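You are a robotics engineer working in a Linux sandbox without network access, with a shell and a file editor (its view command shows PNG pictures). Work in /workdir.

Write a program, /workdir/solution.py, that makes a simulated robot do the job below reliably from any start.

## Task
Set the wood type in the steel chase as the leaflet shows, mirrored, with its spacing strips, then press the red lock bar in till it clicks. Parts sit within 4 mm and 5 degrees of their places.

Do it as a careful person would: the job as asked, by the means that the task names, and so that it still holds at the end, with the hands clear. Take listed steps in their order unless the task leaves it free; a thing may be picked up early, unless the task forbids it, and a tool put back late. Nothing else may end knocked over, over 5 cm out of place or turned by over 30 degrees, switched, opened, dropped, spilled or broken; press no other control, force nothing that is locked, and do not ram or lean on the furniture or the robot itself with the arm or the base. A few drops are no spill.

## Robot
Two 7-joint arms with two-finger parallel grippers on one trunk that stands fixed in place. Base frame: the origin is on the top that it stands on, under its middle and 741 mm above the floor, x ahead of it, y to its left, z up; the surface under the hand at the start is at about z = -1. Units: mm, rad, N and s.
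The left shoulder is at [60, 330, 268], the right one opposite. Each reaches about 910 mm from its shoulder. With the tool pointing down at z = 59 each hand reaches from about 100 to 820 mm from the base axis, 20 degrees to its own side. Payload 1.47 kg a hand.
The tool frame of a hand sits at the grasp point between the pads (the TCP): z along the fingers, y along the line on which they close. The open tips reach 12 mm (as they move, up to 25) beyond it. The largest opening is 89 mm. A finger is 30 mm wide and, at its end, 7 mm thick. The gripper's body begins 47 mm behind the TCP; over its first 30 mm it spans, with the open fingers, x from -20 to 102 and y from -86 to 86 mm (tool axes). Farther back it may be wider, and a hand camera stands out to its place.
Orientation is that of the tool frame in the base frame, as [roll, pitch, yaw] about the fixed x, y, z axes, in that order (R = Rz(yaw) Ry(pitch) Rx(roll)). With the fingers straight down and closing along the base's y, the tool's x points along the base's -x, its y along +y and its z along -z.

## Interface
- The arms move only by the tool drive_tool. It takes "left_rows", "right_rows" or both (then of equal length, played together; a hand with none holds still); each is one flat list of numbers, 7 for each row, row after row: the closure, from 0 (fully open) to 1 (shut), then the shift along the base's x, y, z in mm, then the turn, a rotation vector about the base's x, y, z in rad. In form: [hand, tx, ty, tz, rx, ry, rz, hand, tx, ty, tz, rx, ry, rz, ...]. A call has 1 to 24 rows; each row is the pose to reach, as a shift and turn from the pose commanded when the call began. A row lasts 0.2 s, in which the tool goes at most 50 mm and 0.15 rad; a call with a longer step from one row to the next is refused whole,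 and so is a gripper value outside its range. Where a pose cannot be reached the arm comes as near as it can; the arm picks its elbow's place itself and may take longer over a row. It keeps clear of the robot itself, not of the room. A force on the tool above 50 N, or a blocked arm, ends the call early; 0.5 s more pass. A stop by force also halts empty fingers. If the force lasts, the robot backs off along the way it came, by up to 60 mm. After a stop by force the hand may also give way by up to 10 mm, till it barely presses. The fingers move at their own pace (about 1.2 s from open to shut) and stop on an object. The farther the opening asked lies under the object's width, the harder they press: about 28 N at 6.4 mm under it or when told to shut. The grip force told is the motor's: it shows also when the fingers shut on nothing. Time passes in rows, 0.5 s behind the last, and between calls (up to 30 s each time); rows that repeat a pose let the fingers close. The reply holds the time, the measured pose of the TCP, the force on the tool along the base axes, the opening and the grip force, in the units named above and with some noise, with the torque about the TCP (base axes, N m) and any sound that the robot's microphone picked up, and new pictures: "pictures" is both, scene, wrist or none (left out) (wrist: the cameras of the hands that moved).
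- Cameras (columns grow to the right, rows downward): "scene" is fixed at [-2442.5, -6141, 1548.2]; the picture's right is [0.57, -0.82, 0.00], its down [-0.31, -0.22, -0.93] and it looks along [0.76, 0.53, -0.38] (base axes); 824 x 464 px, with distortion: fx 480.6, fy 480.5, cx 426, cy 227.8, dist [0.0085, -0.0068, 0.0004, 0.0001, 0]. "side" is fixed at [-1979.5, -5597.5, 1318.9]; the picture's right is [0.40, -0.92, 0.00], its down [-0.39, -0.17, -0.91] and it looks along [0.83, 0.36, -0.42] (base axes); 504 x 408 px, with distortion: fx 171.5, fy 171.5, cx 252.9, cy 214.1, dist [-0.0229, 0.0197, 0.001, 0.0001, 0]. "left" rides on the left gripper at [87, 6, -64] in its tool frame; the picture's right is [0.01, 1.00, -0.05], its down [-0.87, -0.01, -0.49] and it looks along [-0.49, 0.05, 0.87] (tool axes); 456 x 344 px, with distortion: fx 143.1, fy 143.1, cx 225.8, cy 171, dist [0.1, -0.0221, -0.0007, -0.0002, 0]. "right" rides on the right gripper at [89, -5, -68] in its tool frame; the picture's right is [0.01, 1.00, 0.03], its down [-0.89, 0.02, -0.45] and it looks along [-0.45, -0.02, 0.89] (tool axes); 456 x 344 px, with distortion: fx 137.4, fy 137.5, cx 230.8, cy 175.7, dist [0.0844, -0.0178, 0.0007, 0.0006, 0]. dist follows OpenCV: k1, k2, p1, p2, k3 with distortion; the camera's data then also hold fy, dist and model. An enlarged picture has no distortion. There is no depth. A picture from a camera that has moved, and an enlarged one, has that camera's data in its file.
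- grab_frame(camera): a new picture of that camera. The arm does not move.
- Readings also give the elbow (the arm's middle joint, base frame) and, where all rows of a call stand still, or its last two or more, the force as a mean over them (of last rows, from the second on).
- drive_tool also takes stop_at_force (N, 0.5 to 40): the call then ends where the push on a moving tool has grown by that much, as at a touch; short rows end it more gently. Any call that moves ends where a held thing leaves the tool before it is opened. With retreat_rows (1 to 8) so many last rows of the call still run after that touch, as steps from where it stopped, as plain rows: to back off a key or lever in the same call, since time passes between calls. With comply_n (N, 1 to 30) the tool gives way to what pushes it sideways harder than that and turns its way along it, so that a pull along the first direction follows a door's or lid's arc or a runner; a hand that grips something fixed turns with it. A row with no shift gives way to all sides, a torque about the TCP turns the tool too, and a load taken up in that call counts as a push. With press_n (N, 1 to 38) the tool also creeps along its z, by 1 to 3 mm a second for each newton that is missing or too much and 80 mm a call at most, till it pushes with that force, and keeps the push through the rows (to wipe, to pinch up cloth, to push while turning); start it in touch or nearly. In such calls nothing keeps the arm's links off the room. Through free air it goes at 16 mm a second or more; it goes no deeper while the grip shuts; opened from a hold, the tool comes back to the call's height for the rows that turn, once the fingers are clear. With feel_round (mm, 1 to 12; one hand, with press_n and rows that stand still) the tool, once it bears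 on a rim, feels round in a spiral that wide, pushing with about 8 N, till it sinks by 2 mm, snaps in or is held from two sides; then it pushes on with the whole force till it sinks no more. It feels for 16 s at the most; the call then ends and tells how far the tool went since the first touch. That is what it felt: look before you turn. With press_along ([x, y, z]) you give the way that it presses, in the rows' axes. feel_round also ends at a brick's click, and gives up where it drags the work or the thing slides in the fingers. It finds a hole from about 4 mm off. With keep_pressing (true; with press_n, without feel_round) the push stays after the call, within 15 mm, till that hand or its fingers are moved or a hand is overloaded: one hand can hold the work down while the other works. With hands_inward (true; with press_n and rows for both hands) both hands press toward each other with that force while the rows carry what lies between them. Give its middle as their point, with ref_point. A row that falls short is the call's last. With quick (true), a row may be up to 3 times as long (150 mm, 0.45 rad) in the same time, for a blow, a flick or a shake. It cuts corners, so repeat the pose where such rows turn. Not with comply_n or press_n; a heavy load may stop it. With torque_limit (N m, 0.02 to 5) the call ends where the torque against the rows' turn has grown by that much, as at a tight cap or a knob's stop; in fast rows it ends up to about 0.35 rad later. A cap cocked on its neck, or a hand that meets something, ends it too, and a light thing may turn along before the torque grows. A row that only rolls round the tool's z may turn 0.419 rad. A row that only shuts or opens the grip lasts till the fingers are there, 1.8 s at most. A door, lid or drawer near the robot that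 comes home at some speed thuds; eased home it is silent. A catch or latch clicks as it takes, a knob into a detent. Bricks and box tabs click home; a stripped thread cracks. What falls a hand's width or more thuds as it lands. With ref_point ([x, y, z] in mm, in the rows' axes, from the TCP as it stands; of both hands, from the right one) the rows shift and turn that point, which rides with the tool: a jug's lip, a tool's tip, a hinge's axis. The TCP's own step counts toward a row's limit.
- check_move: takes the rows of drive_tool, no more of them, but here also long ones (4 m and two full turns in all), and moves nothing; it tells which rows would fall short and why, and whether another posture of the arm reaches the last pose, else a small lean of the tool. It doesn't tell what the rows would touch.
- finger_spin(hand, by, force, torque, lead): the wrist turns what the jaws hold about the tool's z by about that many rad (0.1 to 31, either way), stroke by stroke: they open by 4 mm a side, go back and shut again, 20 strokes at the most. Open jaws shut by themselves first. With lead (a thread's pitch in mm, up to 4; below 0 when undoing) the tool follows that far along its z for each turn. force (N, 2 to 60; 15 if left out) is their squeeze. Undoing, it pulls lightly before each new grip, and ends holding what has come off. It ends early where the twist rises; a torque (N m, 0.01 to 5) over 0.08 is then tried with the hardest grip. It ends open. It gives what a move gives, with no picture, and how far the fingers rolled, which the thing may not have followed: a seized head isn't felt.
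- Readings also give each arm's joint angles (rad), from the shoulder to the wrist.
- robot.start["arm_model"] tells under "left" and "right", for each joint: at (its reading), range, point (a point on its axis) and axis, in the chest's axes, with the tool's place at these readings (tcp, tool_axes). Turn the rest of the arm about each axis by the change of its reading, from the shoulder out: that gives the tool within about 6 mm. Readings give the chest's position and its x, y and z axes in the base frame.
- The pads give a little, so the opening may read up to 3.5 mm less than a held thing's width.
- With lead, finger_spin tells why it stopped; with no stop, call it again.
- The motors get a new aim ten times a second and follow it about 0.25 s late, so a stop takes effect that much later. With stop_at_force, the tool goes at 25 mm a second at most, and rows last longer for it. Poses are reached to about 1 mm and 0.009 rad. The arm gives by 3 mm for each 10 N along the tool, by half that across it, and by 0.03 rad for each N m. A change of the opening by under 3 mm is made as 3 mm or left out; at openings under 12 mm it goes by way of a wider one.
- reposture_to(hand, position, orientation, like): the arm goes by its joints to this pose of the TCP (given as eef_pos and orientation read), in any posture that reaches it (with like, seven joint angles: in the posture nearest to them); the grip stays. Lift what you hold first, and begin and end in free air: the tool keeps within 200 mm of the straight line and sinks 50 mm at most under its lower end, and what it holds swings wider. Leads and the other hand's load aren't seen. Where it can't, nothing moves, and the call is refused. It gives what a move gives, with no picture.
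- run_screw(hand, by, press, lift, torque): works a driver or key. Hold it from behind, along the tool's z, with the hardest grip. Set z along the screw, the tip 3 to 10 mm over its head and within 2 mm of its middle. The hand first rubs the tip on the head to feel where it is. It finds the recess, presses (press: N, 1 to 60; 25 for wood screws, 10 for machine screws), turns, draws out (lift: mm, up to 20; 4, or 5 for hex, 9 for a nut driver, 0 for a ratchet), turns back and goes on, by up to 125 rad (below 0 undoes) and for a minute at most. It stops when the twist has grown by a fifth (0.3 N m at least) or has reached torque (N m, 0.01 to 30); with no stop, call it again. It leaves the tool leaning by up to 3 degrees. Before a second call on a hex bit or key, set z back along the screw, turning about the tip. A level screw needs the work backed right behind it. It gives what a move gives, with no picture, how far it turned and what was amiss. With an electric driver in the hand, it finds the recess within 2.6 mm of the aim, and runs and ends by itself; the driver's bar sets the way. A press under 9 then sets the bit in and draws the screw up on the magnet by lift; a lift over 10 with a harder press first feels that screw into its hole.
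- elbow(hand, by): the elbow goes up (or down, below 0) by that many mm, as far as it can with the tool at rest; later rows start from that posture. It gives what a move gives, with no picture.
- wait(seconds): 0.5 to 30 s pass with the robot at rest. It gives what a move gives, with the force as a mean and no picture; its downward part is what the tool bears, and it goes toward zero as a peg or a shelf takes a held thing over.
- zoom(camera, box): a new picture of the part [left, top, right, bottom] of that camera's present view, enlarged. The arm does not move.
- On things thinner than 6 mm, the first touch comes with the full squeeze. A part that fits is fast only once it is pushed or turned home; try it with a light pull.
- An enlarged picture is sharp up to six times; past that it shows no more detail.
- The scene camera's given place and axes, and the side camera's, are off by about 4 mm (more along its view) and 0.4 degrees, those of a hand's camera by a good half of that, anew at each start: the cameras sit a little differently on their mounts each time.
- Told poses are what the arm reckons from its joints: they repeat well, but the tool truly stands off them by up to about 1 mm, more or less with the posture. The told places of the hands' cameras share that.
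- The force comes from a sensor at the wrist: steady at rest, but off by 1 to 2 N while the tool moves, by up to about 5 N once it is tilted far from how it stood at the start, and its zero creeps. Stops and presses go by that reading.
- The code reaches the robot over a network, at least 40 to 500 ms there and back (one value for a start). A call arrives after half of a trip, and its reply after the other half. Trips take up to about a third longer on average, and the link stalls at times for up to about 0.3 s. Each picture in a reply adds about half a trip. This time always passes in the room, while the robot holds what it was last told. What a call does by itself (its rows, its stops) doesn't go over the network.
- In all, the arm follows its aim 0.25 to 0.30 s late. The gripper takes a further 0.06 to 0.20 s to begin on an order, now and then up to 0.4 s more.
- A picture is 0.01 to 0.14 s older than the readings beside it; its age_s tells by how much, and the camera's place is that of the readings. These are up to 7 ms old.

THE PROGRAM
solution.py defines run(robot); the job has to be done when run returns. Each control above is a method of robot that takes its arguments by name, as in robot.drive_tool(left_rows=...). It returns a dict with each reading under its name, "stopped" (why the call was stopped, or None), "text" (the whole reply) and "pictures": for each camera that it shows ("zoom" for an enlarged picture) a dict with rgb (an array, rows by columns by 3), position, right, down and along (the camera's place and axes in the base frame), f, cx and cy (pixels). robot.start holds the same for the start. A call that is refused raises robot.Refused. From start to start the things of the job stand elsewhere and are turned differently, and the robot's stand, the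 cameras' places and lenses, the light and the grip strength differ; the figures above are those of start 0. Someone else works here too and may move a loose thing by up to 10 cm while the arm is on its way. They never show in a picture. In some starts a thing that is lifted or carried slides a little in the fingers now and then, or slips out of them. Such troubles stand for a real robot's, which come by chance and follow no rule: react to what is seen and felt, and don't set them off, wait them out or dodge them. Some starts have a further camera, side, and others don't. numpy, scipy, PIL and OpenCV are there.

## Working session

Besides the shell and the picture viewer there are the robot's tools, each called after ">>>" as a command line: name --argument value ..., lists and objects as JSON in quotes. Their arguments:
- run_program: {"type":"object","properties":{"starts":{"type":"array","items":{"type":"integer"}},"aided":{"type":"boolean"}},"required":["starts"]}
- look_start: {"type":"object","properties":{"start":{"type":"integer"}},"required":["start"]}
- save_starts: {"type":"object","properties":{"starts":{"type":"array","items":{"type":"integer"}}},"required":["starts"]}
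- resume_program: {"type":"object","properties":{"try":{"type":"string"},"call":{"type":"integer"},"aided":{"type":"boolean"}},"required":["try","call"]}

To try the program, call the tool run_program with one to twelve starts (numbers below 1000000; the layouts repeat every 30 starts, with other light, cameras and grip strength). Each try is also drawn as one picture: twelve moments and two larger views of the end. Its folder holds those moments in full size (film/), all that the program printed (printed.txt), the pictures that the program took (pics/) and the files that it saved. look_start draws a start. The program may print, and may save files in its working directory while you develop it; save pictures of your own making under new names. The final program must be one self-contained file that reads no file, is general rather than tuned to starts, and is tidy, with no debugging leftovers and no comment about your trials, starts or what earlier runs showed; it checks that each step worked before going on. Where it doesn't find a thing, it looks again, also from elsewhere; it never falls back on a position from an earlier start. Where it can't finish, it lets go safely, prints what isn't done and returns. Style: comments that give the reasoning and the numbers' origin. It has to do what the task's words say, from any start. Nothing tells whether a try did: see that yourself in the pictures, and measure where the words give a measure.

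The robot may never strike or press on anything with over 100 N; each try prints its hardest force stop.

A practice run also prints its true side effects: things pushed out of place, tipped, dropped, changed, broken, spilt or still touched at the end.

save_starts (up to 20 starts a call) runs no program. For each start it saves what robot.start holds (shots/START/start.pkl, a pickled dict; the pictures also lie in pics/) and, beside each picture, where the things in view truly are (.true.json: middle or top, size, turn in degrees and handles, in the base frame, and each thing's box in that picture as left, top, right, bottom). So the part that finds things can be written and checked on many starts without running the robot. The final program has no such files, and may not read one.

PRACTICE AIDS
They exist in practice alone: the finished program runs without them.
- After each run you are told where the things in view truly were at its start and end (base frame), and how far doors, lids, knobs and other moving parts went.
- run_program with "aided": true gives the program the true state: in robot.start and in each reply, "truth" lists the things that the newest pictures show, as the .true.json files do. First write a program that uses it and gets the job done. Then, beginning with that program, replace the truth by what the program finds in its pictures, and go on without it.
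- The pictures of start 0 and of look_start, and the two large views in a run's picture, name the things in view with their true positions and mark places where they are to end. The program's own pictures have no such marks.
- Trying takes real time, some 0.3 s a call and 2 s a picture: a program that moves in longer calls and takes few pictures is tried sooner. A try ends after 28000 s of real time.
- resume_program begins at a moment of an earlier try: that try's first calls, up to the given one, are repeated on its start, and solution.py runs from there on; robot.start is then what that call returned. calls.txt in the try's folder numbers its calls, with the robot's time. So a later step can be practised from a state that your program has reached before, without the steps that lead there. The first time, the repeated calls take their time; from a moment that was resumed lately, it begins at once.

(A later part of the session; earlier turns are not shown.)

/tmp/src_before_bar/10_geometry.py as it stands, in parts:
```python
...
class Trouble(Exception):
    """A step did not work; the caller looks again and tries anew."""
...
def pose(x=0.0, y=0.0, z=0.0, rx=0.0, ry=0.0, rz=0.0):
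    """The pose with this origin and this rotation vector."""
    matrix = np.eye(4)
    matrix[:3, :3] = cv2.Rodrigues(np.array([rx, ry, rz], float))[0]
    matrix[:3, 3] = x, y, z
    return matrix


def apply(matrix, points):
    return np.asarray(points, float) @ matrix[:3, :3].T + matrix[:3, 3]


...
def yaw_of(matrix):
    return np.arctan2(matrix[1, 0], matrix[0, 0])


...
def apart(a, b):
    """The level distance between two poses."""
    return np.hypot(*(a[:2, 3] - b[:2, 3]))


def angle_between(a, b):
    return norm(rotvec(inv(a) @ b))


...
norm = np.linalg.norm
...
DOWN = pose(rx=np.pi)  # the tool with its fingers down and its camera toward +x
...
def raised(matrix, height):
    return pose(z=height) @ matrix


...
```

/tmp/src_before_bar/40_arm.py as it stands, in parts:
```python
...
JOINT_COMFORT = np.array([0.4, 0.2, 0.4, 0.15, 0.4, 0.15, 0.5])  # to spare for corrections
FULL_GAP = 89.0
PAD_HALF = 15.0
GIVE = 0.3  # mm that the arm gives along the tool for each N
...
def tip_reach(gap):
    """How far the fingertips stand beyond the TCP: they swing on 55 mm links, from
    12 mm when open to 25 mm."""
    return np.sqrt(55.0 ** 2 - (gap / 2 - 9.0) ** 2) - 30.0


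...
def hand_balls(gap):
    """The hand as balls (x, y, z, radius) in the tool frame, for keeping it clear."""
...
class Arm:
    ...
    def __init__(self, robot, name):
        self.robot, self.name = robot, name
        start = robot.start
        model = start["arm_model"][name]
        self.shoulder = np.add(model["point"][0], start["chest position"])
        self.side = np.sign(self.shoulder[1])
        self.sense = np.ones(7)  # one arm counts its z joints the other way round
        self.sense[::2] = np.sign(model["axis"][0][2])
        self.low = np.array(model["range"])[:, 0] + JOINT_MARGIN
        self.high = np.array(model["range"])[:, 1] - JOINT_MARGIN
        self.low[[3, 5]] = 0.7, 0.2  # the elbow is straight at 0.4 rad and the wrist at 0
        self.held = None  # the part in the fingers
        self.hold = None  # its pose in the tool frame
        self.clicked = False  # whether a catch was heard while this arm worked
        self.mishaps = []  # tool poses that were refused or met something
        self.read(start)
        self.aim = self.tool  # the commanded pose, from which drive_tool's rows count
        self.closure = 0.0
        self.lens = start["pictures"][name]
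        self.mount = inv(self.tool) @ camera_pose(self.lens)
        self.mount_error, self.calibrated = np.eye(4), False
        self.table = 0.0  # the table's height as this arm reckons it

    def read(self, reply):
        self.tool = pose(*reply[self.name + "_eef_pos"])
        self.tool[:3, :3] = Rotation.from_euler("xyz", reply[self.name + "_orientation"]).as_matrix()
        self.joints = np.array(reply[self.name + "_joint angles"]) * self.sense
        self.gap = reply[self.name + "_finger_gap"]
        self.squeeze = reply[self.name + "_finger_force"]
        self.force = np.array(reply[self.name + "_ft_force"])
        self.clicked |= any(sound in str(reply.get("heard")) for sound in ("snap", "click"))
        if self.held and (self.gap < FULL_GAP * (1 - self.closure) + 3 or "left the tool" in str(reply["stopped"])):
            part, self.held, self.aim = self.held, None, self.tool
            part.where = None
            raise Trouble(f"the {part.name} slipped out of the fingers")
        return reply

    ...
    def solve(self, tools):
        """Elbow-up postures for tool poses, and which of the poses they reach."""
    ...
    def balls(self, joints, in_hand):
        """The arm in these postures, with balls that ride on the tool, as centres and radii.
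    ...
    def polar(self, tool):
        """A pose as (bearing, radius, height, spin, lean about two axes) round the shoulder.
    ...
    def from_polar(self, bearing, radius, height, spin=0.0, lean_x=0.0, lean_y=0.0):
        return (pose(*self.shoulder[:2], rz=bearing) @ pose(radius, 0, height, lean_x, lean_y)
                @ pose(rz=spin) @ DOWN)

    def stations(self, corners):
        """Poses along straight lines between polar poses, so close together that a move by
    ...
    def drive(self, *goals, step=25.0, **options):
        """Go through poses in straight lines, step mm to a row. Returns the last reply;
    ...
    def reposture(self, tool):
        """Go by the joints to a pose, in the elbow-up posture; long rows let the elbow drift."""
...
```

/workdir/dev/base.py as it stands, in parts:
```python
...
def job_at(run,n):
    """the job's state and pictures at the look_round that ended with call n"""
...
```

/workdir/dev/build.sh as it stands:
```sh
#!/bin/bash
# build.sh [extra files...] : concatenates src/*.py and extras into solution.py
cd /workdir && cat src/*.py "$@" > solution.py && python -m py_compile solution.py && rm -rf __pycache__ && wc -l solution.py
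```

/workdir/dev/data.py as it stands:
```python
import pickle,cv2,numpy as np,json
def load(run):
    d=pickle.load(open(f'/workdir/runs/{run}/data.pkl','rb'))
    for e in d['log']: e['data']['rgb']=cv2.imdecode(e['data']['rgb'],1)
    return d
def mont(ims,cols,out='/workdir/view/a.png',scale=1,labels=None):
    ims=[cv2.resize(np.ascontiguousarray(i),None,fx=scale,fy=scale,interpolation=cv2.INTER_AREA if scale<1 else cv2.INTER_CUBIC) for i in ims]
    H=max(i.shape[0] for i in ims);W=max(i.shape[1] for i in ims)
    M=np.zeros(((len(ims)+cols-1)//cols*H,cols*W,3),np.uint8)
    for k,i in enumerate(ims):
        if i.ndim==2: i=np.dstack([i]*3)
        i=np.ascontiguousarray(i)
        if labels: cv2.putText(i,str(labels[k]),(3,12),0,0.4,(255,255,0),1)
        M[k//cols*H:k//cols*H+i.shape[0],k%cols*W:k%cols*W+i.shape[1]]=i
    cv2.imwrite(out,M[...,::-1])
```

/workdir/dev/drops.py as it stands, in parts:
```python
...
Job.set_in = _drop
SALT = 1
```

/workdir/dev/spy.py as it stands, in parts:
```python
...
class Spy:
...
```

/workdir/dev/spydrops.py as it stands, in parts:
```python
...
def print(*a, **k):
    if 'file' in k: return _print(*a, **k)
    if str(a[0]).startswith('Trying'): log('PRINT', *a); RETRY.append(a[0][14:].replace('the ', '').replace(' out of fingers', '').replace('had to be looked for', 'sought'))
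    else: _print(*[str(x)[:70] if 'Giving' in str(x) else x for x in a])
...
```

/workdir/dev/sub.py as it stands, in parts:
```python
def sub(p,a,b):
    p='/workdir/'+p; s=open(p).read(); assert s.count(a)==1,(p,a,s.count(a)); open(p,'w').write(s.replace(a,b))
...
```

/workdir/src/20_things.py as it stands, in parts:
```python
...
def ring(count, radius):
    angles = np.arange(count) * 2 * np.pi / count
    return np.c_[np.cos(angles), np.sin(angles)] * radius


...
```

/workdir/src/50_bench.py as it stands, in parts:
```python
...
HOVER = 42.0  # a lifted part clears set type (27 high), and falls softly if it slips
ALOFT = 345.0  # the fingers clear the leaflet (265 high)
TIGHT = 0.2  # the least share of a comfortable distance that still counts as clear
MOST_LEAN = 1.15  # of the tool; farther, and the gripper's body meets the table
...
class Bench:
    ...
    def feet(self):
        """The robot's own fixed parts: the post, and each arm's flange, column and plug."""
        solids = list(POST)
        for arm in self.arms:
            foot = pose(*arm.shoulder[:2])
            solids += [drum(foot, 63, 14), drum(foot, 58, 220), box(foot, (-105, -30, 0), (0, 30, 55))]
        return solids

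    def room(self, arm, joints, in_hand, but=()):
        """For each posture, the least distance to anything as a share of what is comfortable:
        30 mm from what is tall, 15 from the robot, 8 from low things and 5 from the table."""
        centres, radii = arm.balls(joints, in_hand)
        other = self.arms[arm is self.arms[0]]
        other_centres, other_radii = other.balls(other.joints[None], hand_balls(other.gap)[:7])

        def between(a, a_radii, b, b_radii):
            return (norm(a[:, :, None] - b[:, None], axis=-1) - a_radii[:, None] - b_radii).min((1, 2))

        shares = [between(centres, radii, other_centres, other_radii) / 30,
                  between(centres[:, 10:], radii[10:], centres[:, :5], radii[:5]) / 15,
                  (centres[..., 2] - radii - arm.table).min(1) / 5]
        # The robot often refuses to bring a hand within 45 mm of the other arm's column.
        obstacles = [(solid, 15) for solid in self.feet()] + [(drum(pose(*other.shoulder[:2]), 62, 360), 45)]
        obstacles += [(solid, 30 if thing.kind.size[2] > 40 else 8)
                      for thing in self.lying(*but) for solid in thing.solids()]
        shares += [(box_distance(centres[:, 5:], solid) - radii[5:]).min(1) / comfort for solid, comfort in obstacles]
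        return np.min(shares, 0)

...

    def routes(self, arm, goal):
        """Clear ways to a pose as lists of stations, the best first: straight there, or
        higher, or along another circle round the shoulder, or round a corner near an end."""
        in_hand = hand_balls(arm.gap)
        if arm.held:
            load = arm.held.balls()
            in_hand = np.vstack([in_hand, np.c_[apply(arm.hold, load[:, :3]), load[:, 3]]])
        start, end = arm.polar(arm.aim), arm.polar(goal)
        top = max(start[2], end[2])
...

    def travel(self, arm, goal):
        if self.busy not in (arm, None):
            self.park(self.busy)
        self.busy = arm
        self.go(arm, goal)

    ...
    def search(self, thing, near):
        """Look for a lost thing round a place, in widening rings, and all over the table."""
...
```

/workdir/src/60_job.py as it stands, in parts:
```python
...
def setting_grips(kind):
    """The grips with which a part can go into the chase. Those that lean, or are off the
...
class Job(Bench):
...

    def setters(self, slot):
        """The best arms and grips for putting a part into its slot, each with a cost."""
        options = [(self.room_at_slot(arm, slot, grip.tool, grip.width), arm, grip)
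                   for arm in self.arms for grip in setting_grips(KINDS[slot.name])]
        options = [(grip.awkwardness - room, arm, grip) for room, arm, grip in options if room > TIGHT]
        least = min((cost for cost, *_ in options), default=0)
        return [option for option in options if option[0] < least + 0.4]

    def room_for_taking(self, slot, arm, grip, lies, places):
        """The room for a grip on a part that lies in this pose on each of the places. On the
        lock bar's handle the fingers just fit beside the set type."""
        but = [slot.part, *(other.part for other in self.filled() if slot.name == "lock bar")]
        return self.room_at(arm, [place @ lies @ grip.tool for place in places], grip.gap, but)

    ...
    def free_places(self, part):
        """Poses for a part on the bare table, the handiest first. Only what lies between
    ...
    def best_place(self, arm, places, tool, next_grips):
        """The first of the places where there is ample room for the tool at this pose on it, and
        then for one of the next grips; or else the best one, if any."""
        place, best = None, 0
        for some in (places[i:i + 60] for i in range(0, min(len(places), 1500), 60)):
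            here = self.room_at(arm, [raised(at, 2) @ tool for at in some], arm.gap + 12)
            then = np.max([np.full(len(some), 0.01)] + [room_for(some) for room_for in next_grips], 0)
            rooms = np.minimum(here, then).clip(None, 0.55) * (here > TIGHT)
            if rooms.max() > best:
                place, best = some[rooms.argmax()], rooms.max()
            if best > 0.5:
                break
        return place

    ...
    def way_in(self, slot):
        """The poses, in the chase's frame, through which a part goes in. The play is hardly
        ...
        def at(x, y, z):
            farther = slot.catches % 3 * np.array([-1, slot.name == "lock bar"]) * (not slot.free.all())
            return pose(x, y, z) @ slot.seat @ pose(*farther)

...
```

```bash
cd /workdir/dev && ls ../runs/025_start22/round*.pkl | tr '\n' ' '; cat > t39.py <<'E'
from base import *
import time
J,pics,d=job_at('025_start22',842)
slot=J.slots[-2]; print(slot.name, slot.part)
part=slot.part or next(p for p in J.parts if p.name=='W'); slot.part=part
L,R=J.arms; J.busy=L
for t in J.things: print(t.name, None if t.where is None else (t.where[:3,3], round(yaw_of(t.where),2)))
g=next(g for g in setting_grips(part.kind))
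goal=J.chase.where@raised(J.way_in(slot)[0],HOVER-J.way_in(slot)[0][2,3])@g.tool; print(goal[:3,3])
L.mishaps+= [goal]*4
S=J.setters(slot)
for c,a,g in S: print(round(c,2),a.name,g.tool[0,0].round(1),g.tool[0,2].round(1))
part.where=pose(175,-25,0)
for c,a,g in S: print(a.name,[J.room_for_taking(slot,a,g,pose(),[pose(175,-25,0,rz=k*np.pi/4)])[0].round(2) for k in range(8)])
L.held=part; L.aim=pose(175,-25,80)@DOWN; L.gap=43
P=J.free_places(part); print(len(P))
t=time.time()
for c,a,g in S:
    r=J.room_for_taking(slot,a,g,pose(),P[:1500]); print(a.name,(r>0.2).sum(),(r>0.5).sum(),[ (i,P[i][:2,3],round(yaw_of(P[i]),1)) for i in np.nonzero(r>.5)[0][:4]],time.time()-t)
E
python t39.py
```

```text
../runs/025_start22/round115.pkl ../runs/025_start22/round227.pkl ../runs/025_start22/round285.pkl ../runs/025_start22/round379.pkl ../runs/025_start22/round445.pkl ../runs/025_start22/round558.pkl ../runs/025_start22/round625.pkl ../runs/025_start22/round662.pkl ../runs/025_start22/round710.pkl ../runs/025_start22/round727.pkl ../runs/025_start22/round804.pkl ../runs/025_start22/round842.pkl W None
chase (array([ 231.32, -188.53,   -0.1 ]), np.float64(-1.46))
green strip (array([ 221.14, -108.64,    3.4 ]), np.float64(0.11))
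brown strip (array([ 235.24, -196.97,    3.72]), np.float64(-1.45))
Y (array([ 258.46, -132.94,    3.45]), np.float64(-1.45))
R (array([ 262.23, -167.19,    4.25]), np.float64(-1.45))
R (array([ 266.14, -198.88,    4.14]), np.float64(-1.45))
U (array([ 269.23, -229.7 ,    4.  ]), np.float64(-1.46))
C (array([ 272.99, -257.48,    5.31]), np.float64(-1.45))
brown strip (array([ 296.54, -190.44,    3.17]), np.float64(-1.45))
star (array([ 196.48, -139.88,    3.4 ]), np.float64(-1.46))
K (array([ 200.65, -172.02,    3.6 ]), np.float64(-1.45))
E None
E (array([ 204.38, -200.48,    3.82]), np.float64(-1.46))
W (array([104.8 , 123.3 ,  -0.36]), np.float64(0.73))
lock bar (array([ 362.28, -675.68,   -0.36]), np.float64(0.63))
leaflet (array([ 498.14, -144.36,   -0.36]), np.float64(-1.45))
tin (array([442.62, 263.56,  -0.36]), np.float64(-0.05))
tin (array([450.62, 381.92,  -0.36]), np.float64(0.48))
proof pad (array([ 559.86, -544.39,   -0.36]), np.float64(-1.99))
A (array([ 220.25, -352.46,   -0.36]), np.float64(-2.01))
T (array([ 282.78, -460.43,   -0.36]), np.float64(-1.62))
[ 208.54 -261.58   79.33]
0.24 right 0.9 0.5
0.24 right -0.9 0.5
0.09 right -0.7 0.7
right [np.float64(-1.27), np.float64(-1.0), np.float64(-1.0), np.float64(1.0), np.float64(0.66), np.float64(-1.0), np.float64(-1.0), np.float64(0.31)]
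right [np.float64(-1.67), np.float64(-1.0), np.float64(-1.0), np.float64(1.0), np.float64(1.0), np.float64(1.0), np.float64(1.0), np.float64(0.31)]
right [np.float64(-2.6), np.float64(0.34), np.float64(-1.5), np.float64(-1.52), np.float64(1.0), np.float64(1.0), np.float64(1.0), np.float64(-2.33)]
2018
right 641 466 [(np.int64(0), array([175., -25.]), np.float64(3.1)), (np.int64(7), array([150., -25.]), np.float64(3.1)), (np.int64(9), array([175.,   0.]), np.float64(3.1)), (np.int64(14), array([175.,   0.]), np.float64(2.4))] 0.6276655197143555
right 745 618 [(np.int64(0), array([175., -25.]), np.float64(3.1)), (np.int64(2), array([175., -25.]), np.float64(-1.6)), (np.int64(7), array([150., -25.]), np.float64(3.1)), (np.int64(9), array([175.,   0.]), np.float64(3.1))] 1.2459442615509033
right 599 491 [(np.int64(0), array([175., -25.]), np.float64(3.1)), (np.int64(2), array([175., -25.]), np.float64(-1.6)), (np.int64(7), array([150., -25.]), np.float64(3.1)), (np.int64(9), array([175.,   0.]), np.float64(3.1))] 1.7914857864379883
```

```bash
cd /workdir/dev && cat > /tmp/e.py <<'E'
from sub import *
B='src/50_bench.py'; A='src/40_arm.py'; J='src/60_job.py'
sub(A,"""        self.mishaps = []  # tool poses that were refused or met something
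""","""        self.mishaps = []  # tool poses that were refused or met something
        self.trail = []  # the stations by which the hand has come
        self.rest = self.from_polar(self.side * 1.9, 380, ALOFT, self.side * np.pi / 2)  # out of the other's way
        self.rest_joints = self.solve(self.rest)[0][0]
""")
sub(A,"""        self.squeeze = reply[self.name + "_finger_force"]
""","")
sub(A,"""FULL_GAP = 89.0
""","""ALOFT = 345.0  # the tool's height at which the fingers clear the leaflet (265 high)
FULL_GAP = 89.0
""")
sub(B,"""ALOFT = 345.0  # the fingers clear the leaflet (265 high)
""","")
sub(B,"""        other_centres, other_radii = other.balls(other.joints[None], hand_balls(other.gap)[:7])
""","""        posture = other.rest_joints if other is self.busy else other.joints  # a busy arm makes way first
        other_centres, other_radii = other.balls(posture[None], hand_balls(other.gap)[:7])
""")
between(B,"    def routes(self","    def travel(",'''    def room_along(self, arm, tools):
        """The room for an arm and its load every 15 mm on a move by the joints through these
        poses, and the length of that way. There is no room if a pose is out of reach."""
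        joints, good = arm.solve(tools)
        if not good.all():
            return np.array([0, -1]), np.inf
        in_hand = hand_balls(arm.gap)
        if arm.held:
            load = arm.held.balls()
            in_hand = np.vstack([in_hand, np.c_[apply(arm.hold, load[:, :3]), load[:, 3]]])
        joints = np.vstack([arm.joints, joints])
        levers = [600, 500, 300, 400, 200, 250, 100]  # about how far the hand goes for a radian of each joint
        lengths = norm(np.diff(joints, axis=0) * levers, axis=1)
        postures = [np.linspace(a, b, int(length / 15) + 2) for a, b, length in zip(joints, joints[1:], lengths)]
        return self.room(arm, np.vstack(postures), in_hand), lengths.sum()

    def routes(self, arm, goal):
        """Clear ways to a pose as lists of stations, the best first: straight there, or
        higher, or along another circle round the shoulder, or round a corner near an end."""
        start, end = arm.polar(arm.aim), arm.polar(goal)
        top = max(start[2], end[2])
        detours = [[np.r_[at[0], radius or at[1], height, at[3:]] for at in (start, end)]
                   for height in np.unique(np.clip([top, top + 50, top + 150, ALOFT], 0, max(top, ALOFT)))
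                   for radius in (None, 250, 330, 450)]
        detours += [[arm.polar(pose(*shift) @ at)] for at in (arm.aim, goal)
                    for shift in (*ring(8, 110), *ring(8, 220))]
        found = []
        for detour in [[], *detours]:
            tools = arm.stations([start, *detour, end])
            room, length = self.room_along(arm, tools)
            if room.min() >= min(TIGHT, room[0] - 0.05):
                fall = (max(tool[2, 3] for tool in tools) - top) * bool(arm.held)  # loads are kept low
                found.append((length + 300 * np.maximum(1 - room, 0).sum() + 10 * fall, tools))
                if room.min() >= 1 and not detour:
                    yield found.pop()[1]
        yield from (tools for _, tools in sorted(found, key=lambda route: route[0]))

    def go(self, arm, goal, retreats=5):
        """Take an arm to a pose, and first up if some trouble has left it low. The robot
        doesn't make a move that it finds too near to itself; then another way is tried.
        A hand that finds no way out of a corner goes back as it came."""
        for sideways in (-25 * arm.aim[:2, 2], (0, 0), *ring(4, 12)):
            if apply(arm.aim, (0, 0, tip_reach(arm.gap)))[2] < arm.table + 35:
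                with suppress(Trouble):
                    arm.drive(pose(*sideways, HOVER) @ arm.aim, step=8)
        stations_so_far = len(arm.trail)
        for refusals in range(3):
            tools = next(itertools.islice(self.routes(arm, goal), refusals, None), None)
            if tools is None:
                break
            with suppress(self.robot.Refused):
                for tool in tools:
                    arm.reposture(tool)
                    arm.trail.append(tool)
                return
        stuck = len(arm.trail) == stations_so_far and self.room_along(arm, [goal])[0][-1] > 0.9
        if stuck and retreats and arm.trail and self.room_along(arm, arm.trail[-1:])[0].min() > 0:
            back = arm.trail.pop()
            (arm.drive if apart(back, arm.aim) + 100 * angle_between(back, arm.aim) < 60 else arm.reposture)(back)
            return self.go(arm, goal, retreats - 1)
        arm.mishaps += [goal] * 2
        raise Trouble(f"the {arm.name} arm has no clear way")

    def park(self, arm):
        self.go(arm, arm.rest)

''')
sub(J,"range(0, min(len(places), 1500), 60)","range(0, len(places), 60)")
E
PYTHONPATH=. python /tmp/e.py; grep -n "repos" ../runs/025_start26/log.txt | sed -n '/\[ *72[5-9] /p'; ls ../runs/025_start26/; grep -n squeeze ../src/* spy.py | head
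```

```text
801:[726  1219]    . repos r 0 [ 245.2 -266.3   77.1] F [ 0.1 -0.7 -0.7] gap 12.2 
802:[727  1221]    . repos r 0 [ 237.4 -200.8   72.3] F [-0.1 -0.5 -0.8] gap 12.2 
803:[728  1222]    . repos r 0 [ 205.7 -136.4   66.9] F [ 0.2 -0.9 -0.5] gap 12.2 
804:[729  1224]    . repos r 0 [  95.8 -136.1   67.5] F [ 0.4 -0.1 -0.8] gap 12.2 
calls.txt
film
film.png
log.txt
pics
printed.txt
round143.pkl
round157.pkl
round201.pkl
round290.pkl
round375.pkl
round413.pkl
round457.pkl
round503.pkl
round648.pkl
round672.pkl
round719.pkl
solution.py
start.pkl
../src/60_job.py:134:        arm.set_gap(grip.width - 8)  # the full squeeze
```

```bash
cd /workdir/dev && cat > /tmp/e.py <<'E'
from sub import *
B='src/50_bench.py'; A='src/40_arm.py'; J='src/60_job.py'
between(B,"        stuck = len(arm.trail)","        arm.mishaps += [goal] * 2",'''        cornered = len(arm.trail) == stations_so_far and arm.aim[2, 3] < 150
        if retreats and cornered and self.room_along(arm, [goal])[0][-1] > TIGHT and self.retreat(arm):
            return self.go(arm, goal, retreats - 1)
''')
sub(B,"""then another way is tried.
        A hand that finds no way out of a corner goes back as it came.\"\"\"""","""then another way is tried.\"\"\"""")
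sub(B,"""    def park(self, arm):
""",'''    def retreat(self, arm):
        """Go back by one station of the way that the hand came. False if that isn't clear now."""
        if not arm.trail or self.room_along(arm, arm.trail[-1:])[0].min() < 0:
            return False
        back = arm.trail.pop()
        with suppress(self.robot.Refused):
            if apart(back, arm.aim) < 60 and angle_between(back, arm.aim) < 0.6:  # it came by rows
                arm.drive(back, step=12)
            else:
                arm.reposture(back)
        return True

    def park(self, arm):
''')
sub(J,"""        least = min((cost for cost, *_ in options), default=0)
""","""        if not options and any(arm.mishaps for arm in self.arms):  # then all get another chance
            self.forget_mishaps()
            return self.setters(slot)
        least = min((cost for cost, *_ in options), default=0)
""")
sub(J,"""        for arm in self.arms:
            arm.mishaps.clear()
        self.search(part, part.where)
""","""        self.forget_mishaps()
        self.search(part, part.where)
""")
sub(J,"""    def setters(self, slot):
""","""    def forget_mishaps(self):
        for arm in self.arms:
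            arm.mishaps.clear()

    def setters(self, slot):
""")
E
PYTHONPATH=. python /tmp/e.py; sed -n 1,22p spy.py; python t39.py | tail -3
```

```text
# ---------------- development wrapper: logs every call and fit, never feeds truth to the job
import pickle, time, traceback, sys
np.set_printoptions(suppress=True, precision=2, linewidth=220)
LOGF = open('log.txt', 'w'); TRUTH = {}; STATE = dict(n=0, t=0, job=None, depth=0); KEEP = []
def log(*a):
    print(f"[{STATE['n']:3d} {STATE['t']:5.0f}]" + ' ' * STATE['depth'], *a, file=LOGF, flush=True)
def kname(t):
    n = t['name']
    if 'letter' in n: return n[-1].upper()
    for k, v in (('star', 'star'), ('green', 'green strip'), ('brown', 'brown strip'), ('lock', 'lock bar'), ('chase', 'chase'), ('leaflet', 'leaflet'), ('tin', 'tin'), ('proof', 'proof pad')):
        if k in n: return v
def six(m): return f"{m[:3, 3]} {np.round(rotvec(m) * 1000)}"
class Spy:
    def __init__(s, r): s.r = r; s.start = r.start; s.Refused = r.Refused
    def __getattr__(s, n):
        def f(**k):
            STATE['n'] += 1
            try: rep = getattr(s.r, n)(**k)
            except s.r.Refused as e:
                log('  REFUSED', n, np.array(k.get('position', [])), e); raise
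right 641 466 [(np.int64(0), array([175., -25.]), np.float64(3.1)), (np.int64(7), array([150., -25.]), np.float64(3.1)), (np.int64(9), array([175.,   0.]), np.float64(3.1)), (np.int64(14), array([175.,   0.]), np.float64(2.4))] 0.5934381484985352
right 745 618 [(np.int64(0), array([175., -25.]), np.float64(3.1)), (np.int64(2), array([175., -25.]), np.float64(-1.6)), (np.int64(7), array([150., -25.]), np.float64(3.1)), (np.int64(9), array([175.,   0.]), np.float64(3.1))] 1.111332893371582
right 599 491 [(np.int64(0), array([175., -25.]), np.float64(3.1)), (np.int64(2), array([175., -25.]), np.float64(-1.6)), (np.int64(7), array([150., -25.]), np.float64(3.1)), (np.int64(9), array([175.,   0.]), np.float64(3.1))] 1.6407601833343506
```

```bash
cd /workdir/dev && cat > t40.py <<'E'
from base import *
import base64,zlib
d=pickle.load(open('/workdir/runs/025_start26/round719.pkl','rb')); st=pickle.load(open('/workdir/runs/025_start26/start.pkl','rb'))
st={k:v for k,v in st.items() if k not in('truth','text')}
for p in st['pictures'].values(): p['rgb']=p['rgb']*0
blob=base64.b85encode(zlib.compress(pickle.dumps((st,d['wheres'],d['table'])))).decode()
open('probe.py','w').write(f'''
import base64, zlib
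BLOB = {blob!r}
def run(robot):
    st, wheres, table = pickle.loads(zlib.decompress(base64.b85decode(BLOB)))
    now = robot.start; r = Spy(robot); r.start = st
    J = Job(r)
    for t, w in zip(J.things, wheres): t.where = w if t.name != 'lock bar' else None
    for a in J.arms: a.read(now); a.aim = a.tool; a.table = table; a.closure = 1 - a.gap / 89
    a = J.busy = J.arms[1]
    for at in ([205.7, -136.4, 66.9], [95.8, -136.1, 67.5]):
        m = a.tool.copy(); m[:3, 3] = at; a.trail.append(m)
    try: J.park(a)
    except Trouble as e: print(e)
    print(open('log.txt').read())
''')
E
python t40.py && cat spy.py probe.py > spyprobe.py && ./build.sh dev/spyprobe.py
```

```text
1895 solution.py
```

>>> resume_program --try "025_start26" --call 733 --aided true

```text
start 26: the program ran to its end; ended at 1244 s after 6 calls; force stops 0; side effects: none; picture: runs/026_start26/film.png
truly, at the start (base frame, mm): steel chase middle [336.0, -127.0, 2.0], turned -94.0 degrees; green spacing strip middle [222.0, 302.0, 0.0], turned -68.0 degrees; brown spacing strip middle [399.0, 151.0, 0.0], turned -95.0 degrees; brown spacing strip middle [499.0, -166.0, 0.0], turned -93.0 degrees; wood letter c middle [455.0, 106.0, 6.0], turned -2.0 degrees; wood letter u middle [499.0, -396.0, 6.0], turned -163.0 degrees; wood letter r middle [295.0, 158.0, 6.0], turned -36.0 degrees; wood letter k middle [445.0, -452.0, 6.0], turned 76.0 degrees; star block middle [319.0, -417.0, 6.0], turned -33.0 degrees; lock bar middle [439.0, -549.0, 5.0], turned 41.0 degrees; leaflet middle [652.0, -97.0, 127.0], turned -84.0 degrees; red poster ink tin middle [611.0, 242.0, 24.0], turned -82.0 degrees; wood letter t middle [372.0, -336.0, 6.0], turned -55.0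 degrees; proof pad middle [635.0, -544.0, 0.0], turned -136.0 degrees; wood letter a middle [291.0, -287.0, 6.0], turned -66.0 degrees
truly, at the end (base frame, mm): steel chase middle [336.0, -126.0, 2.0], turned -94.0 degrees; green spacing strip middle [342.0, -47.0, 4.0], turned 86.0 degrees; brown spacing strip middle [338.0, -136.0, 4.0], turned 86.0 degrees; brown spacing strip middle [399.0, -142.0, 4.0], turned 86.0 degrees; wood letter c middle [364.0, -205.0, 10.0], turned -94.0 degrees; wood letter u middle [366.0, -174.0, 10.0], turned -94.0 degrees; wood letter r middle [368.0, -143.0, 10.0], turned -94.0 degrees; wood letter r middle [371.0, -111.0, 10.0], turned -94.0 degrees; wood letter y middle [373.0, -77.0, 10.0], turned -94.0 degrees; wood letter w middle [302.0, -191.0, 10.0], turned -95.0 degrees; wood letter e middle [305.0, -156.0, 10.0], turned -94.0 degrees; wood letter e middle [307.0, -132.0, 10.0], turned -94.0 degrees; wood letter k middle [309.0, -104.0, 10.0], turned -94.0 degrees; star block middle [312.0, -71.0, 10.0], turned -94.0 degrees; lock bar middle [117.0, -144.0, 5.0], turned 45.0 degrees
[  0     0] park right
[  1     0]    REFUSED reposture_to [  75.5 -241.5   68.5] it found no way there; nothing moved
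[  2  1235]    . drive r 2 [  95.4 -135.7   67.2] F [ 0.  -0.2  0.6] gap 24.3 
[  3  1237]    . repos r 0 [ 205.9 -136.5   67.6] F [ 0.2 -0.7  0.4] gap 24.3 
[  4  1239]    . repos r 0 [ 348.3 -335.2  160.8] F [-0.2 -0.7  0.4] gap 24.3 
[  5  1241]    . repos r 0 [ 252.2 -603.9  252.4] F [ 0.6 -0.1  0.5] gap 24.3 
[  6  1244]    . repos r 0 [ -62.8 -689.3  345.3] F [ 0.2 -0.5  0.5] gap 24.3
```

```bash
cd /workdir && cat > src/00_header.py <<'E'
"""Set wood type in a chase as the leaflet shows, and press the lock bar in.

The hand cameras survey the table, and the known outlines of the things are fitted to
enlarged pictures. Each camera's mount is first checked against the chase, and the table's
height is felt on the chase's bed. One arm works at a time while the other waits aside.

The parts go in in the leaflet's order. Each is measured before it is taken, again in the
fingers, and once more in the chase. The next step is always chosen from what was just seen
and felt: take the part, lay it aside for a better grip, set it, push it home, or search for
it. So a part that was moved or has slipped is dealt with like any other. The whole forme is
checked before the lock bar goes in, and the job counts as done once the click is heard.
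"""

E
sed -i 's/^SALT = 1/SALT = 2/' dev/drops.py; cat dev/spy.py dev/drops.py > dev/spydrops.py; dev/build.sh dev/spydrops.py
```

```text
1920 solution.py
```

>>> run_program --starts '[22,26,31,33,35,37,39,41]' --aided true

```text
start 22: the program ran to its end; ended at 1479 s after 769 calls; force stops 0; side effects: none; picture: runs/027_start22/film.png
truly, at the start (base frame, mm): steel chase middle [231.0, -188.0, 8.0], turned -83.0 degrees; green spacing strip middle [313.0, -399.0, 6.0], turned -156.0 degrees; brown spacing strip middle [326.0, 47.0, 6.0], turned 92.0 degrees; brown spacing strip middle [235.0, 267.0, 6.0], turned 109.0 degrees; wood letter c middle [114.0, -488.0, 11.0], turned -94.0 degrees; wood letter u middle [62.0, -561.0, 11.0], turned 73.0 degrees; wood letter r middle [41.0, -90.0, 11.0], turned -72.0 degrees; wood letter r middle [-73.0, 65.0, 11.0], turned -169.0 degrees; wood letter y middle [71.0, -194.0, 11.0], turned -29.0 degrees; wood letter w middle [108.0, 125.0, 11.0], turned 42.0 degrees; wood letter e middle [220.0, 112.0, 11.0], turned -145.0 degrees; wood letter e middle [138.0, 20.0, 11.0], turned -129.0 degrees; wood letter k middle [83.0, -412.0, 11.0], turned 111.0 degrees; star block middle [201.0, -38.0, 11.0], turned 162.0 degrees; lock bar middle [361.0, -679.0, 10.0], turned 36.0 degrees; leaflet middle [501.0, -146.0, 132.0], turned -83.0 degrees
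truly, at the end (base frame, mm): steel chase middle [299.0, -184.0, 8.0], turned -85.0 degrees; green spacing strip middle [292.0, -104.0, 10.0], turned -85.0 degrees; brown spacing strip middle [364.0, -188.0, 10.0], turned 95.0 degrees; brown spacing strip middle [303.0, -194.0, 10.0], turned 95.0 degrees; wood letter c middle [339.0, -255.0, 15.0], turned -85.0 degrees; wood letter u middle [337.0, -226.0, 15.0], turned -85.0 degrees; wood letter r middle [331.0, -163.0, 15.0], turned -85.0 degrees; wood letter r middle [334.0, -195.0, 15.0], turned -85.0 degrees; wood letter y middle [328.0, -129.0, 15.0], turned -85.0 degrees; wood letter w middle [277.0, -253.0, 15.0], turned -85.0 degrees; wood letter e middle [274.0, -219.0, 15.0], turned -85.0 degrees; wood letter e middle [272.0, -195.0, 15.0], turned -85.0 degrees; wood letter k middle [269.0, -166.0, 15.0], turned -85.0 degrees; star block middle [266.0, -133.0, 15.0], turned 95.0 degrees; lock bar middle [238.0, -200.0, 14.0], turned -85.0 degrees
The forme is set, and the lock bar has clicked.
R: views of chase don't agree. right arm has no clear way. left arm has no clear way. right arm has no clear way.x2 left arm has no clear way.x2 right arm has no clear way.x2 no hand can get at R. left arm has no clear way. right arm has no clear way.x2 left arm has no clear way.x6 R slipped.x2 DROP brown. DROP K. W slipped.
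set 14 real 1443 cpu 141

start 26: the program ran to its end; ended at 1133 s after 679 calls; force stops 0; side effects: none; picture: runs/027_start26/film.png
truly, at the start (base frame, mm): steel chase middle [336.0, -127.0, 2.0], turned -94.0 degrees; green spacing strip middle [222.0, 302.0, 0.0], turned -68.0 degrees; brown spacing strip middle [399.0, 151.0, 0.0], turned -95.0 degrees; brown spacing strip middle [499.0, -166.0, 0.0], turned -93.0 degrees; wood letter c middle [455.0, 106.0, 6.0], turned -2.0 degrees; wood letter u middle [499.0, -396.0, 6.0], turned -163.0 degrees; wood letter r middle [295.0, 158.0, 6.0], turned -36.0 degrees; wood letter k middle [445.0, -452.0, 6.0], turned 76.0 degrees; star block middle [319.0, -417.0, 6.0], turned -33.0 degrees; lock bar middle [439.0, -549.0, 5.0], turned 41.0 degrees; leaflet middle [652.0, -97.0, 127.0], turned -84.0 degrees; red poster ink tin middle [611.0, 242.0, 24.0], turned -82.0 degrees; wood letter t middle [372.0, -336.0, 6.0], turned -55.0 degrees; proof pad middle [635.0, -544.0, 0.0], turned -136.0 degrees; wood letter a middle [291.0, -287.0, 6.0], turned -66.0 degrees
truly, at the end (base frame, mm): steel chase middle [336.0, -126.0, 2.0], turned -94.0 degrees; green spacing strip middle [342.0, -47.0, 4.0], turned -94.0 degrees; brown spacing strip middle [338.0, -137.0, 4.0], turned -94.0 degrees; brown spacing strip middle [400.0, -142.0, 4.0], turned 86.0 degrees; wood letter c middle [364.0, -204.0, 10.0], turned -94.0 degrees; wood letter u middle [366.0, -174.0, 10.0], turned -94.0 degrees; wood letter r middle [368.0, -143.0, 10.0], turned -94.0 degrees; wood letter r middle [371.0, -111.0, 10.0], turned -94.0 degrees; wood letter y middle [373.0, -77.0, 10.0], turned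 -94.0 degrees; wood letter w middle [303.0, -191.0, 10.0], turned -94.0 degrees; wood letter e middle [305.0, -157.0, 10.0], turned -94.0 degrees; wood letter e middle [307.0, -133.0, 10.0], turned -94.0 degrees; wood letter k middle [309.0, -104.0, 10.0], turned -94.0 degrees; star block middle [312.0, -71.0, 10.0], turned -94.0 degrees; lock bar middle [273.0, -132.0, 9.0], turned -94.0 degrees
The forme is set, and the lock bar has clicked.
R: DROP green. green strip sought. DROP U. U lies otherwise than it seemed. DROP C. DROP star. DROP K. K sought. left arm has no clear way.x2
set 14 real 1193 cpu 98

start 31: the program ran to its end; ended at 1292 s after 611 calls; force stops 0; side effects: none; picture: runs/027_start31/film.png
truly, at the start (base frame, mm): steel chase middle [258.0, -138.0, 1.0], turned -16.0 degrees; green spacing strip middle [269.0, -488.0, -1.0], turned -114.0 degrees; brown spacing strip middle [347.0, 56.0, -1.0], turned -111.0 degrees; brown spacing strip middle [416.0, 63.0, -1.0], turned -107.0 degrees; wood letter c middle [333.0, -404.0, 4.0], turned 86.0 degrees; wood letter u middle [223.0, 247.0, 4.0], turned -82.0 degrees; wood letter r middle [210.0, 33.0, 4.0], turned 85.0 degrees; wood letter r middle [108.0, -29.0, 4.0], turned 90.0 degrees; wood letter y middle [180.0, 109.0, 4.0], turned -155.0 degrees; wood letter w middle [65.0, 156.0, 4.0], turned 143.0 degrees; wood letter e middle [325.0, 273.0, 4.0], turned 72.0 degrees; wood letter e middle [41.0, -242.0, 4.0], turned -116.0 degrees; wood letter k middle [413.0, 229.0, 4.0], turned -33.0 degrees; star block middle [130.0, -500.0, 4.0], turned 56.0 degrees; lock bar middle [258.0, -627.0, 3.0], turned -80.0 degrees; leaflet middle [572.0, -157.0, 125.0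], turned -104.0 degrees
truly, at the end (base frame, mm): steel chase middle [258.0, -138.0, 1.0], turned -16.0 degrees; green spacing strip middle [182.0, -116.0, 3.0], turned -16.0 degrees; brown spacing strip middle [286.0, -78.0, 3.0], turned 164.0 degrees; brown spacing strip middle [268.0, -137.0, 3.0], turned 164.0 degrees; wood letter c middle [339.0, -125.0, 8.0], turned -16.0 degrees; wood letter u middle [311.0, -117.0, 8.0], turned -16.0 degrees; wood letter r middle [251.0, -100.0, 8.0], turned -16.0 degrees; wood letter r middle [281.0, -109.0, 8.0], turned -16.0 degrees; wood letter y middle [218.0, -91.0, 8.0], turned -16.0 degrees; wood letter w middle [314.0, -183.0, 8.0], turned -16.0 degrees; wood letter e middle [282.0, -174.0, 8.0], turned -16.0 degrees; wood letter e middle [259.0, -167.0, 8.0], turned -16.0 degrees; wood letter k middle [231.0, -159.0, 8.0], turned -16.0 degrees; star block middle [199.0, -150.0, 8.0], turned 164.0 degrees; lock bar middle [251.0, -200.0, 7.0], turned -16.0 degrees
The forme is set, and the lock bar has clicked.
R: green strip sought. DROP green. DROP Y. DROP U. DROP C. DROP lock .
set 14 real 1225 cpu 78

start 33: the program ran to its end; ended at 992 s after 591 calls; force stops 0; side effects: none; picture: runs/027_start33/film.png
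truly, at the start (base frame, mm): steel chase middle [241.0, -45.0, 3.0], turned 171.0 degrees; green spacing strip middle [269.0, 427.0, 1.0], turned 130.0 degrees; brown spacing strip middle [538.0, 267.0, 1.0], turned -99.0 degrees; brown spacing strip middle [393.0, -245.0, 1.0], turned -86.0 degrees; wood letter c middle [430.0, 314.0, 7.0], turned -31.0 degrees; wood letter u middle [134.0, -164.0, 7.0], turned 157.0 degrees; wood letter r middle [278.0, 237.0, 7.0], turned 20.0 degrees; wood letter r middle [419.0, 229.0, 7.0], turned 37.0 degrees; wood letter y middle [404.0, 71.0, 7.0], turned -91.0 degrees; wood letter w middle [463.0, -142.0, 7.0], turned -36.0 degrees; wood letter e middle [312.0, -516.0, 7.0], turned 50.0 degrees; wood letter e middle [266.0, -380.0, 7.0], turned 15.0 degrees; wood letter k middle [165.0, 165.0, 7.0], turned -140.0 degrees; star block middle [286.0, 172.0, 7.0], turned -120.0 degrees; wood letter t middle [324.0, -296.0, 7.0], turned -101.0 degrees; red poster ink tin middle [663.0, 234.0, 25.0], turned -137.0 degrees
truly, at the end (base frame, mm): steel chase middle [242.0, -45.0, 3.0], turned 171.0 degrees; green spacing strip middle [320.0, -58.0, 5.0], turned 171.0 degrees; brown spacing strip middle [231.0, -46.0, 5.0], turned 171.0 degrees; brown spacing strip middle [222.0, -108.0, 5.0], turned -9.0 degrees; wood letter c middle [163.0, -67.0, 11.0], turned 171.0 degrees; wood letter u middle [192.0, -71.0, 11.0], turned 171.0 degrees; wood letter r middle [254.0, -81.0, 11.0], turned 171.0 degrees; wood letter r middle [222.0, -76.0, 11.0], turned 171.0 degrees; wood letter y middle [288.0, -87.0, 11.0], turned 171.0 degrees; wood letter w middle [181.0, -7.0, 11.0], turned 171.0 degrees; wood letter e middle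 [214.0, -12.0, 11.0], turned 171.0 degrees; wood letter e middle [238.0, -16.0, 11.0], turned 171.0 degrees; wood letter k middle [267.0, -20.0, 11.0], turned 171.0 degrees; star block middle [299.0, -26.0, 11.0], turned -9.0 degrees; lock bar middle [241.0, 18.0, 10.0], turned 171.0 degrees
The forme is set, and the lock bar has clicked.
R: DROP R. DROP star. DROP K. left arm has no clear way.x2 DROP E. lock bar sought. left arm has no clear way.x3
set 14 real 1052 cpu 86

start 35: the program ran to its end; ended at 1239 s after 823 calls; force stops 0; side effects: none; picture: runs/027_start35/film.png
truly, at the start (base frame, mm): steel chase middle [273.0, 139.0, 8.0], turned 86.0 degrees; green spacing strip middle [548.0, -137.0, 6.0], turned -82.0 degrees; brown spacing strip middle [475.0, 519.0, 6.0], turned 58.0 degrees; brown spacing strip middle [357.0, 598.0, 6.0], turned 69.0 degrees; wood letter c middle [277.0, 308.0, 11.0], turned -96.0 degrees; wood letter u middle [288.0, 399.0, 11.0], turned 2.0 degrees; wood letter r middle [463.0, 166.0, 11.0], turned -160.0 degrees; wood letter r middle [365.0, 328.0, 11.0], turned -128.0 degrees; wood letter y middle [387.0, 488.0, 11.0], turned -84.0 degrees; wood letter w middle [124.0, 26.0, 11.0], turned 86.0 degrees; wood letter e middle [392.0, -194.0, 11.0], turned 73.0 degrees; wood letter e middle [308.0, -185.0, 11.0], turned 11.0 degrees; wood letter k middle [275.0, -277.0, 11.0], turned 7.0 degrees; star block middle [403.0, -20.0, 11.0], turned -161.0 degrees; lock bar middle [317.0, -395.0, 10.0], turned -56.0 degrees; wood letter t middle [399.0, -105.0, 11.0], turned -137.0 degrees
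truly, at the end (base frame, mm): steel chase middle [273.0, 139.0, 8.0], turned 86.0 degrees; green spacing strip middle [267.0, 60.0, 10.0], turned 86.0 degrees; brown spacing strip middle [209.0, 153.0, 10.0], turned 86.0 degrees; brown spacing strip middle [271.0, 149.0, 10.0], turned -94.0 degrees; wood letter c middle [244.0, 217.0, 15.0], turned 86.0 degrees; wood letter u middle [242.0, 187.0, 15.0], turned 86.0 degrees; wood letter r middle [238.0, 124.0, 15.0], turned 86.0 degrees; wood letter r middle [240.0, 156.0, 15.0], turned 86.0 degrees; wood letter y middle [236.0, 90.0, 15.0], turned 86.0 degrees; wood letter w middle [306.0, 203.0, 15.0], turned 86.0 degrees; wood letter e middle [304.0, 169.0, 15.0], turned 86.0 degrees; wood letter e middle [302.0, 145.0, 15.0], turned 86.0 degrees; wood letter k middle [300.0, 116.0, 15.0], turned 86.0 degrees; star block middle [297.0, 84.0, 15.0], turned -94.0 degrees; lock bar middle [317.0, -395.0, 10.0], turned -56.0 degrees
Giving up: the brown strip could not be set. Still to do: set the brow
R: DROP Y. DROP R. DROP C. DROP brown. DROP E. E lies otherwise than it seemed. DROP E. left arm has no clear way.
set 12 real 1306 cpu 96

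start 37: the program ran to its end; ended at 1151 s after 687 calls; force stops 0; side effects: none; picture: runs/027_start37/film.png
truly, at the start (base frame, mm): steel chase middle [308.0, 168.0, 8.0], turned -104.0 degrees; green spacing strip middle [282.0, 631.0, 6.0], turned -117.0 degrees; brown spacing strip middle [476.0, 356.0, 6.0], turned -117.0 degrees; brown spacing strip middle [507.0, -138.0, 6.0], turned -27.0 degrees; wood letter c middle [265.0, 412.0, 11.0], turned 129.0 degrees; wood letter u middle [497.0, 232.0, 11.0], turned 3.0 degrees; wood letter r middle [373.0, -266.0, 11.0], turned 164.0 degrees; wood letter y middle [226.0, 331.0, 11.0], turned 154.0 degrees; wood letter w middle [432.0, 548.0, 11.0], turned -83.0 degrees; wood letter e middle [472.0, 78.0, 11.0], turned 153.0 degrees; wood letter e middle [476.0, -31.0, 11.0], turned -19.0 degrees; star block middle [328.0, 320.0, 11.0], turned 175.0 degrees; lock bar middle [203.0, -316.0, 10.0], turned 130.0 degrees; leaflet middle [649.0, 92.0, 132.0], turned -100.0 degrees; wood letter a middle [255.0, -103.0, 11.0], turned -68.0 degrees; wood letter t middle [335.0, -210.0, 11.0], turned -42.0 degrees
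truly, at the end (base frame, mm): steel chase middle [308.0, 168.0, 8.0], turned -104.0 degrees; green spacing strip middle [328.0, 245.0, 10.0], turned -104.0 degrees; brown spacing strip middle [369.0, 142.0, 10.0], turned 76.0 degrees; brown spacing strip middle [309.0, 158.0, 10.0], turned 76.0 degrees; wood letter c middle [323.0, 86.0, 15.0], turned -104.0 degrees; wood letter u middle [330.0, 116.0, 15.0], turned -104.0 degrees; wood letter r middle [345.0, 177.0, 15.0], turned -104.0 degrees; wood letter r middle [338.0, 146.0, 15.0], turned -104.0 degrees; wood letter y middle [353.0, 210.0, 15.0], turned -104.0 degrees; wood letter w middle [265.0, 110.0, 15.0], turned -103.0 degrees; wood letter e middle [279.0, 167.0, 15.0], turned -104.0 degrees; wood letter e middle [273.0, 143.0, 15.0], turned -104.0 degrees; wood letter k middle [286.0, 195.0, 15.0], turned -104.0 degrees; star block middle [294.0, 227.0, 15.0], turned -104.0 degrees; lock bar middle [245.0, 173.0, 14.0], turned -104.0 degrees
The forme is set, and the lock bar has clicked.
R: green strip slipped. green strip sought. DROP R. DROP C. DROP brown. DROP K. DROP W. left arm has no clear way. right arm has no clear way. W sought. W lies otherwise than it seemed. left arm has no clear way.x2 DROP lock .
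set 14 real 1160 cpu 103

start 39: the program ran to its end; ended at 1388 s after 884 calls; force stops 0; side effects: none; picture: runs/027_start39/film.png
truly, at the start (base frame, mm): steel chase middle [297.0, 137.0, 6.0], turned -94.0 degrees; green spacing strip middle [332.0, 576.0, 4.0], turned 84.0 degrees; brown spacing strip middle [419.0, 376.0, 4.0], turned 31.0 degrees; brown spacing strip middle [330.0, -376.0, 4.0], turned -167.0 degrees; wood letter c middle [171.0, 286.0, 9.0], turned -131.0 degrees; wood letter u middle [267.0, 318.0, 9.0], turned 16.0 degrees; wood letter r middle [175.0, 5.0, 9.0], turned 21.0 degrees; wood letter r middle [192.0, -84.0, 9.0], turned -30.0 degrees; wood letter y middle [443.0, 78.0, 9.0], turned 72.0 degrees; wood letter w middle [399.0, 479.0, 9.0], turned -13.0 degrees; wood letter e middle [173.0, 473.0, 9.0], turned -35.0 degrees; wood letter e middle [507.0, 568.0, 9.0], turned 60.0 degrees; wood letter k middle [326.0, 395.0, 9.0], turned -174.0 degrees; star block middle [433.0, -192.0, 9.0], turned -22.0 degrees; lock bar middle [279.0, -216.0, 8.0], turned -7.0 degrees; wood letter a middle [273.0, -27.0, 9.0], turned -98.0 degrees
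truly, at the end (base frame, mm): steel chase middle [297.0, 137.0, 6.0], turned -94.0 degrees; green spacing strip middle [302.0, 217.0, 8.0], turned -94.0 degrees; brown spacing strip middle [361.0, 123.0, 8.0], turned -94.0 degrees; brown spacing strip middle [299.0, 128.0, 8.0], turned 86.0 degrees; wood letter c middle [326.0, 59.0, 13.0], turned -94.0 degrees; wood letter u middle [328.0, 90.0, 13.0], turned -94.0 degrees; wood letter r middle [332.0, 153.0, 13.0], turned -94.0 degrees; wood letter y middle [334.0, 186.0, 13.0], turned -94.0 degrees; wood letter w middle [264.0, 71.0, 13.0], turned -93.0 degrees; wood letter e middle [268.0, 131.0, 13.0], turned -94.0 degrees; wood letter e middle [266.0, 107.0, 13.0], turned -94.0 degrees; wood letter k middle [270.0, 160.0, 13.0], turned -94.0 degrees; star block middle [272.0, 192.0, 13.0], turned -94.0 degrees; lock bar middle [278.0, 5.0, 8.0], turned 4.0 degrees
Giving up: the lock bar could not be set. Still to do: set the lock ba
R: green strip sought. DROP C. C caught on something. DROP brown. DROP E. E sought. right arm has no clear way.x4 DROP W. DROP lock . no hand can get at lock bar.x37
set 13 real 1444 cpu 191

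start 41: the program ran to its end; ended at 1288 s after 759 calls; force stops 0; side effects: none; picture: runs/027_start41/film.png
truly, at the start (base frame, mm): steel chase middle [288.0, 23.0, 3.0], turned -96.0 degrees; green spacing strip middle [268.0, 217.0, 1.0], turned -99.0 degrees; brown spacing strip middle [498.0, 476.0, 1.0], turned -84.0 degrees; brown spacing strip middle [421.0, -176.0, 1.0], turned -105.0 degrees; wood letter c middle [406.0, 379.0, 6.0], turned -57.0 degrees; wood letter u middle [128.0, -34.0, 6.0], turned 149.0 degrees; wood letter r middle [257.0, 331.0, 6.0], turned -114.0 degrees; wood letter r middle [439.0, 59.0, 6.0], turned 43.0 degrees; wood letter y middle [441.0, -319.0, 6.0], turned -102.0 degrees; wood letter w middle [347.0, -143.0, 6.0], turned 46.0 degrees; wood letter e middle [566.0, 351.0, 6.0], turned 93.0 degrees; wood letter e middle [428.0, 305.0, 6.0], turned -100.0 degrees; wood letter k middle [286.0, -364.0, 6.0], turned -16.0 degrees; star block middle [130.0, -210.0, 6.0], turned 112.0 degrees; lock bar middle [167.0, -337.0, 5.0], turned -102.0 degrees; leaflet middle [606.0, -1.0, 127.0], turned -92.0 degrees
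truly, at the end (base frame, mm): steel chase middle [303.0, 81.0, 3.0], turned -96.0 degrees; green spacing strip middle [312.0, 160.0, 5.0], turned 84.0 degrees; brown spacing strip middle [304.0, 70.0, 5.0], turned 84.0 degrees; brown spacing strip middle [366.0, 63.0, 5.0], turned 84.0 degrees; wood letter c middle [328.0, 2.0, 10.0], turned -96.0 degrees; wood letter u middle [331.0, 32.0, 10.0], turned -96.0 degrees; wood letter r middle [335.0, 63.0, 10.0], turned -96.0 degrees; wood letter r middle [338.0, 95.0, 10.0], turned -96.0 degrees; wood letter y middle [342.0, 128.0, 10.0], turned -96.0 degrees; wood letter w middle [267.0, 16.0, 10.0], turned -96.0 degrees; wood letter e middle [271.0, 52.0, 10.0], turned -96.0 degrees; wood letter e middle [273.0, 76.0, 10.0], turned -96.0 degrees; wood letter k middle [277.0, 104.0, 10.0], turned -96.0 degrees; star block middle [281.0, 137.0, 10.0], turned 84.0 degrees; lock bar middle [240.0, 77.0, 9.0], turned -96.0 degrees
The forme is set, and the lock bar has clicked.
R: views of chase don't agree. DROP Y. DROP R. right arm has no clear way. DROP R. C caught on something. left arm has no clear way. DROP star. DROP W. right arm fell short of a pose. left arm fell short of a pose.x2 left arm has no clear way.x7 DROP lock .
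set 14 real 1281 cpu 111
```

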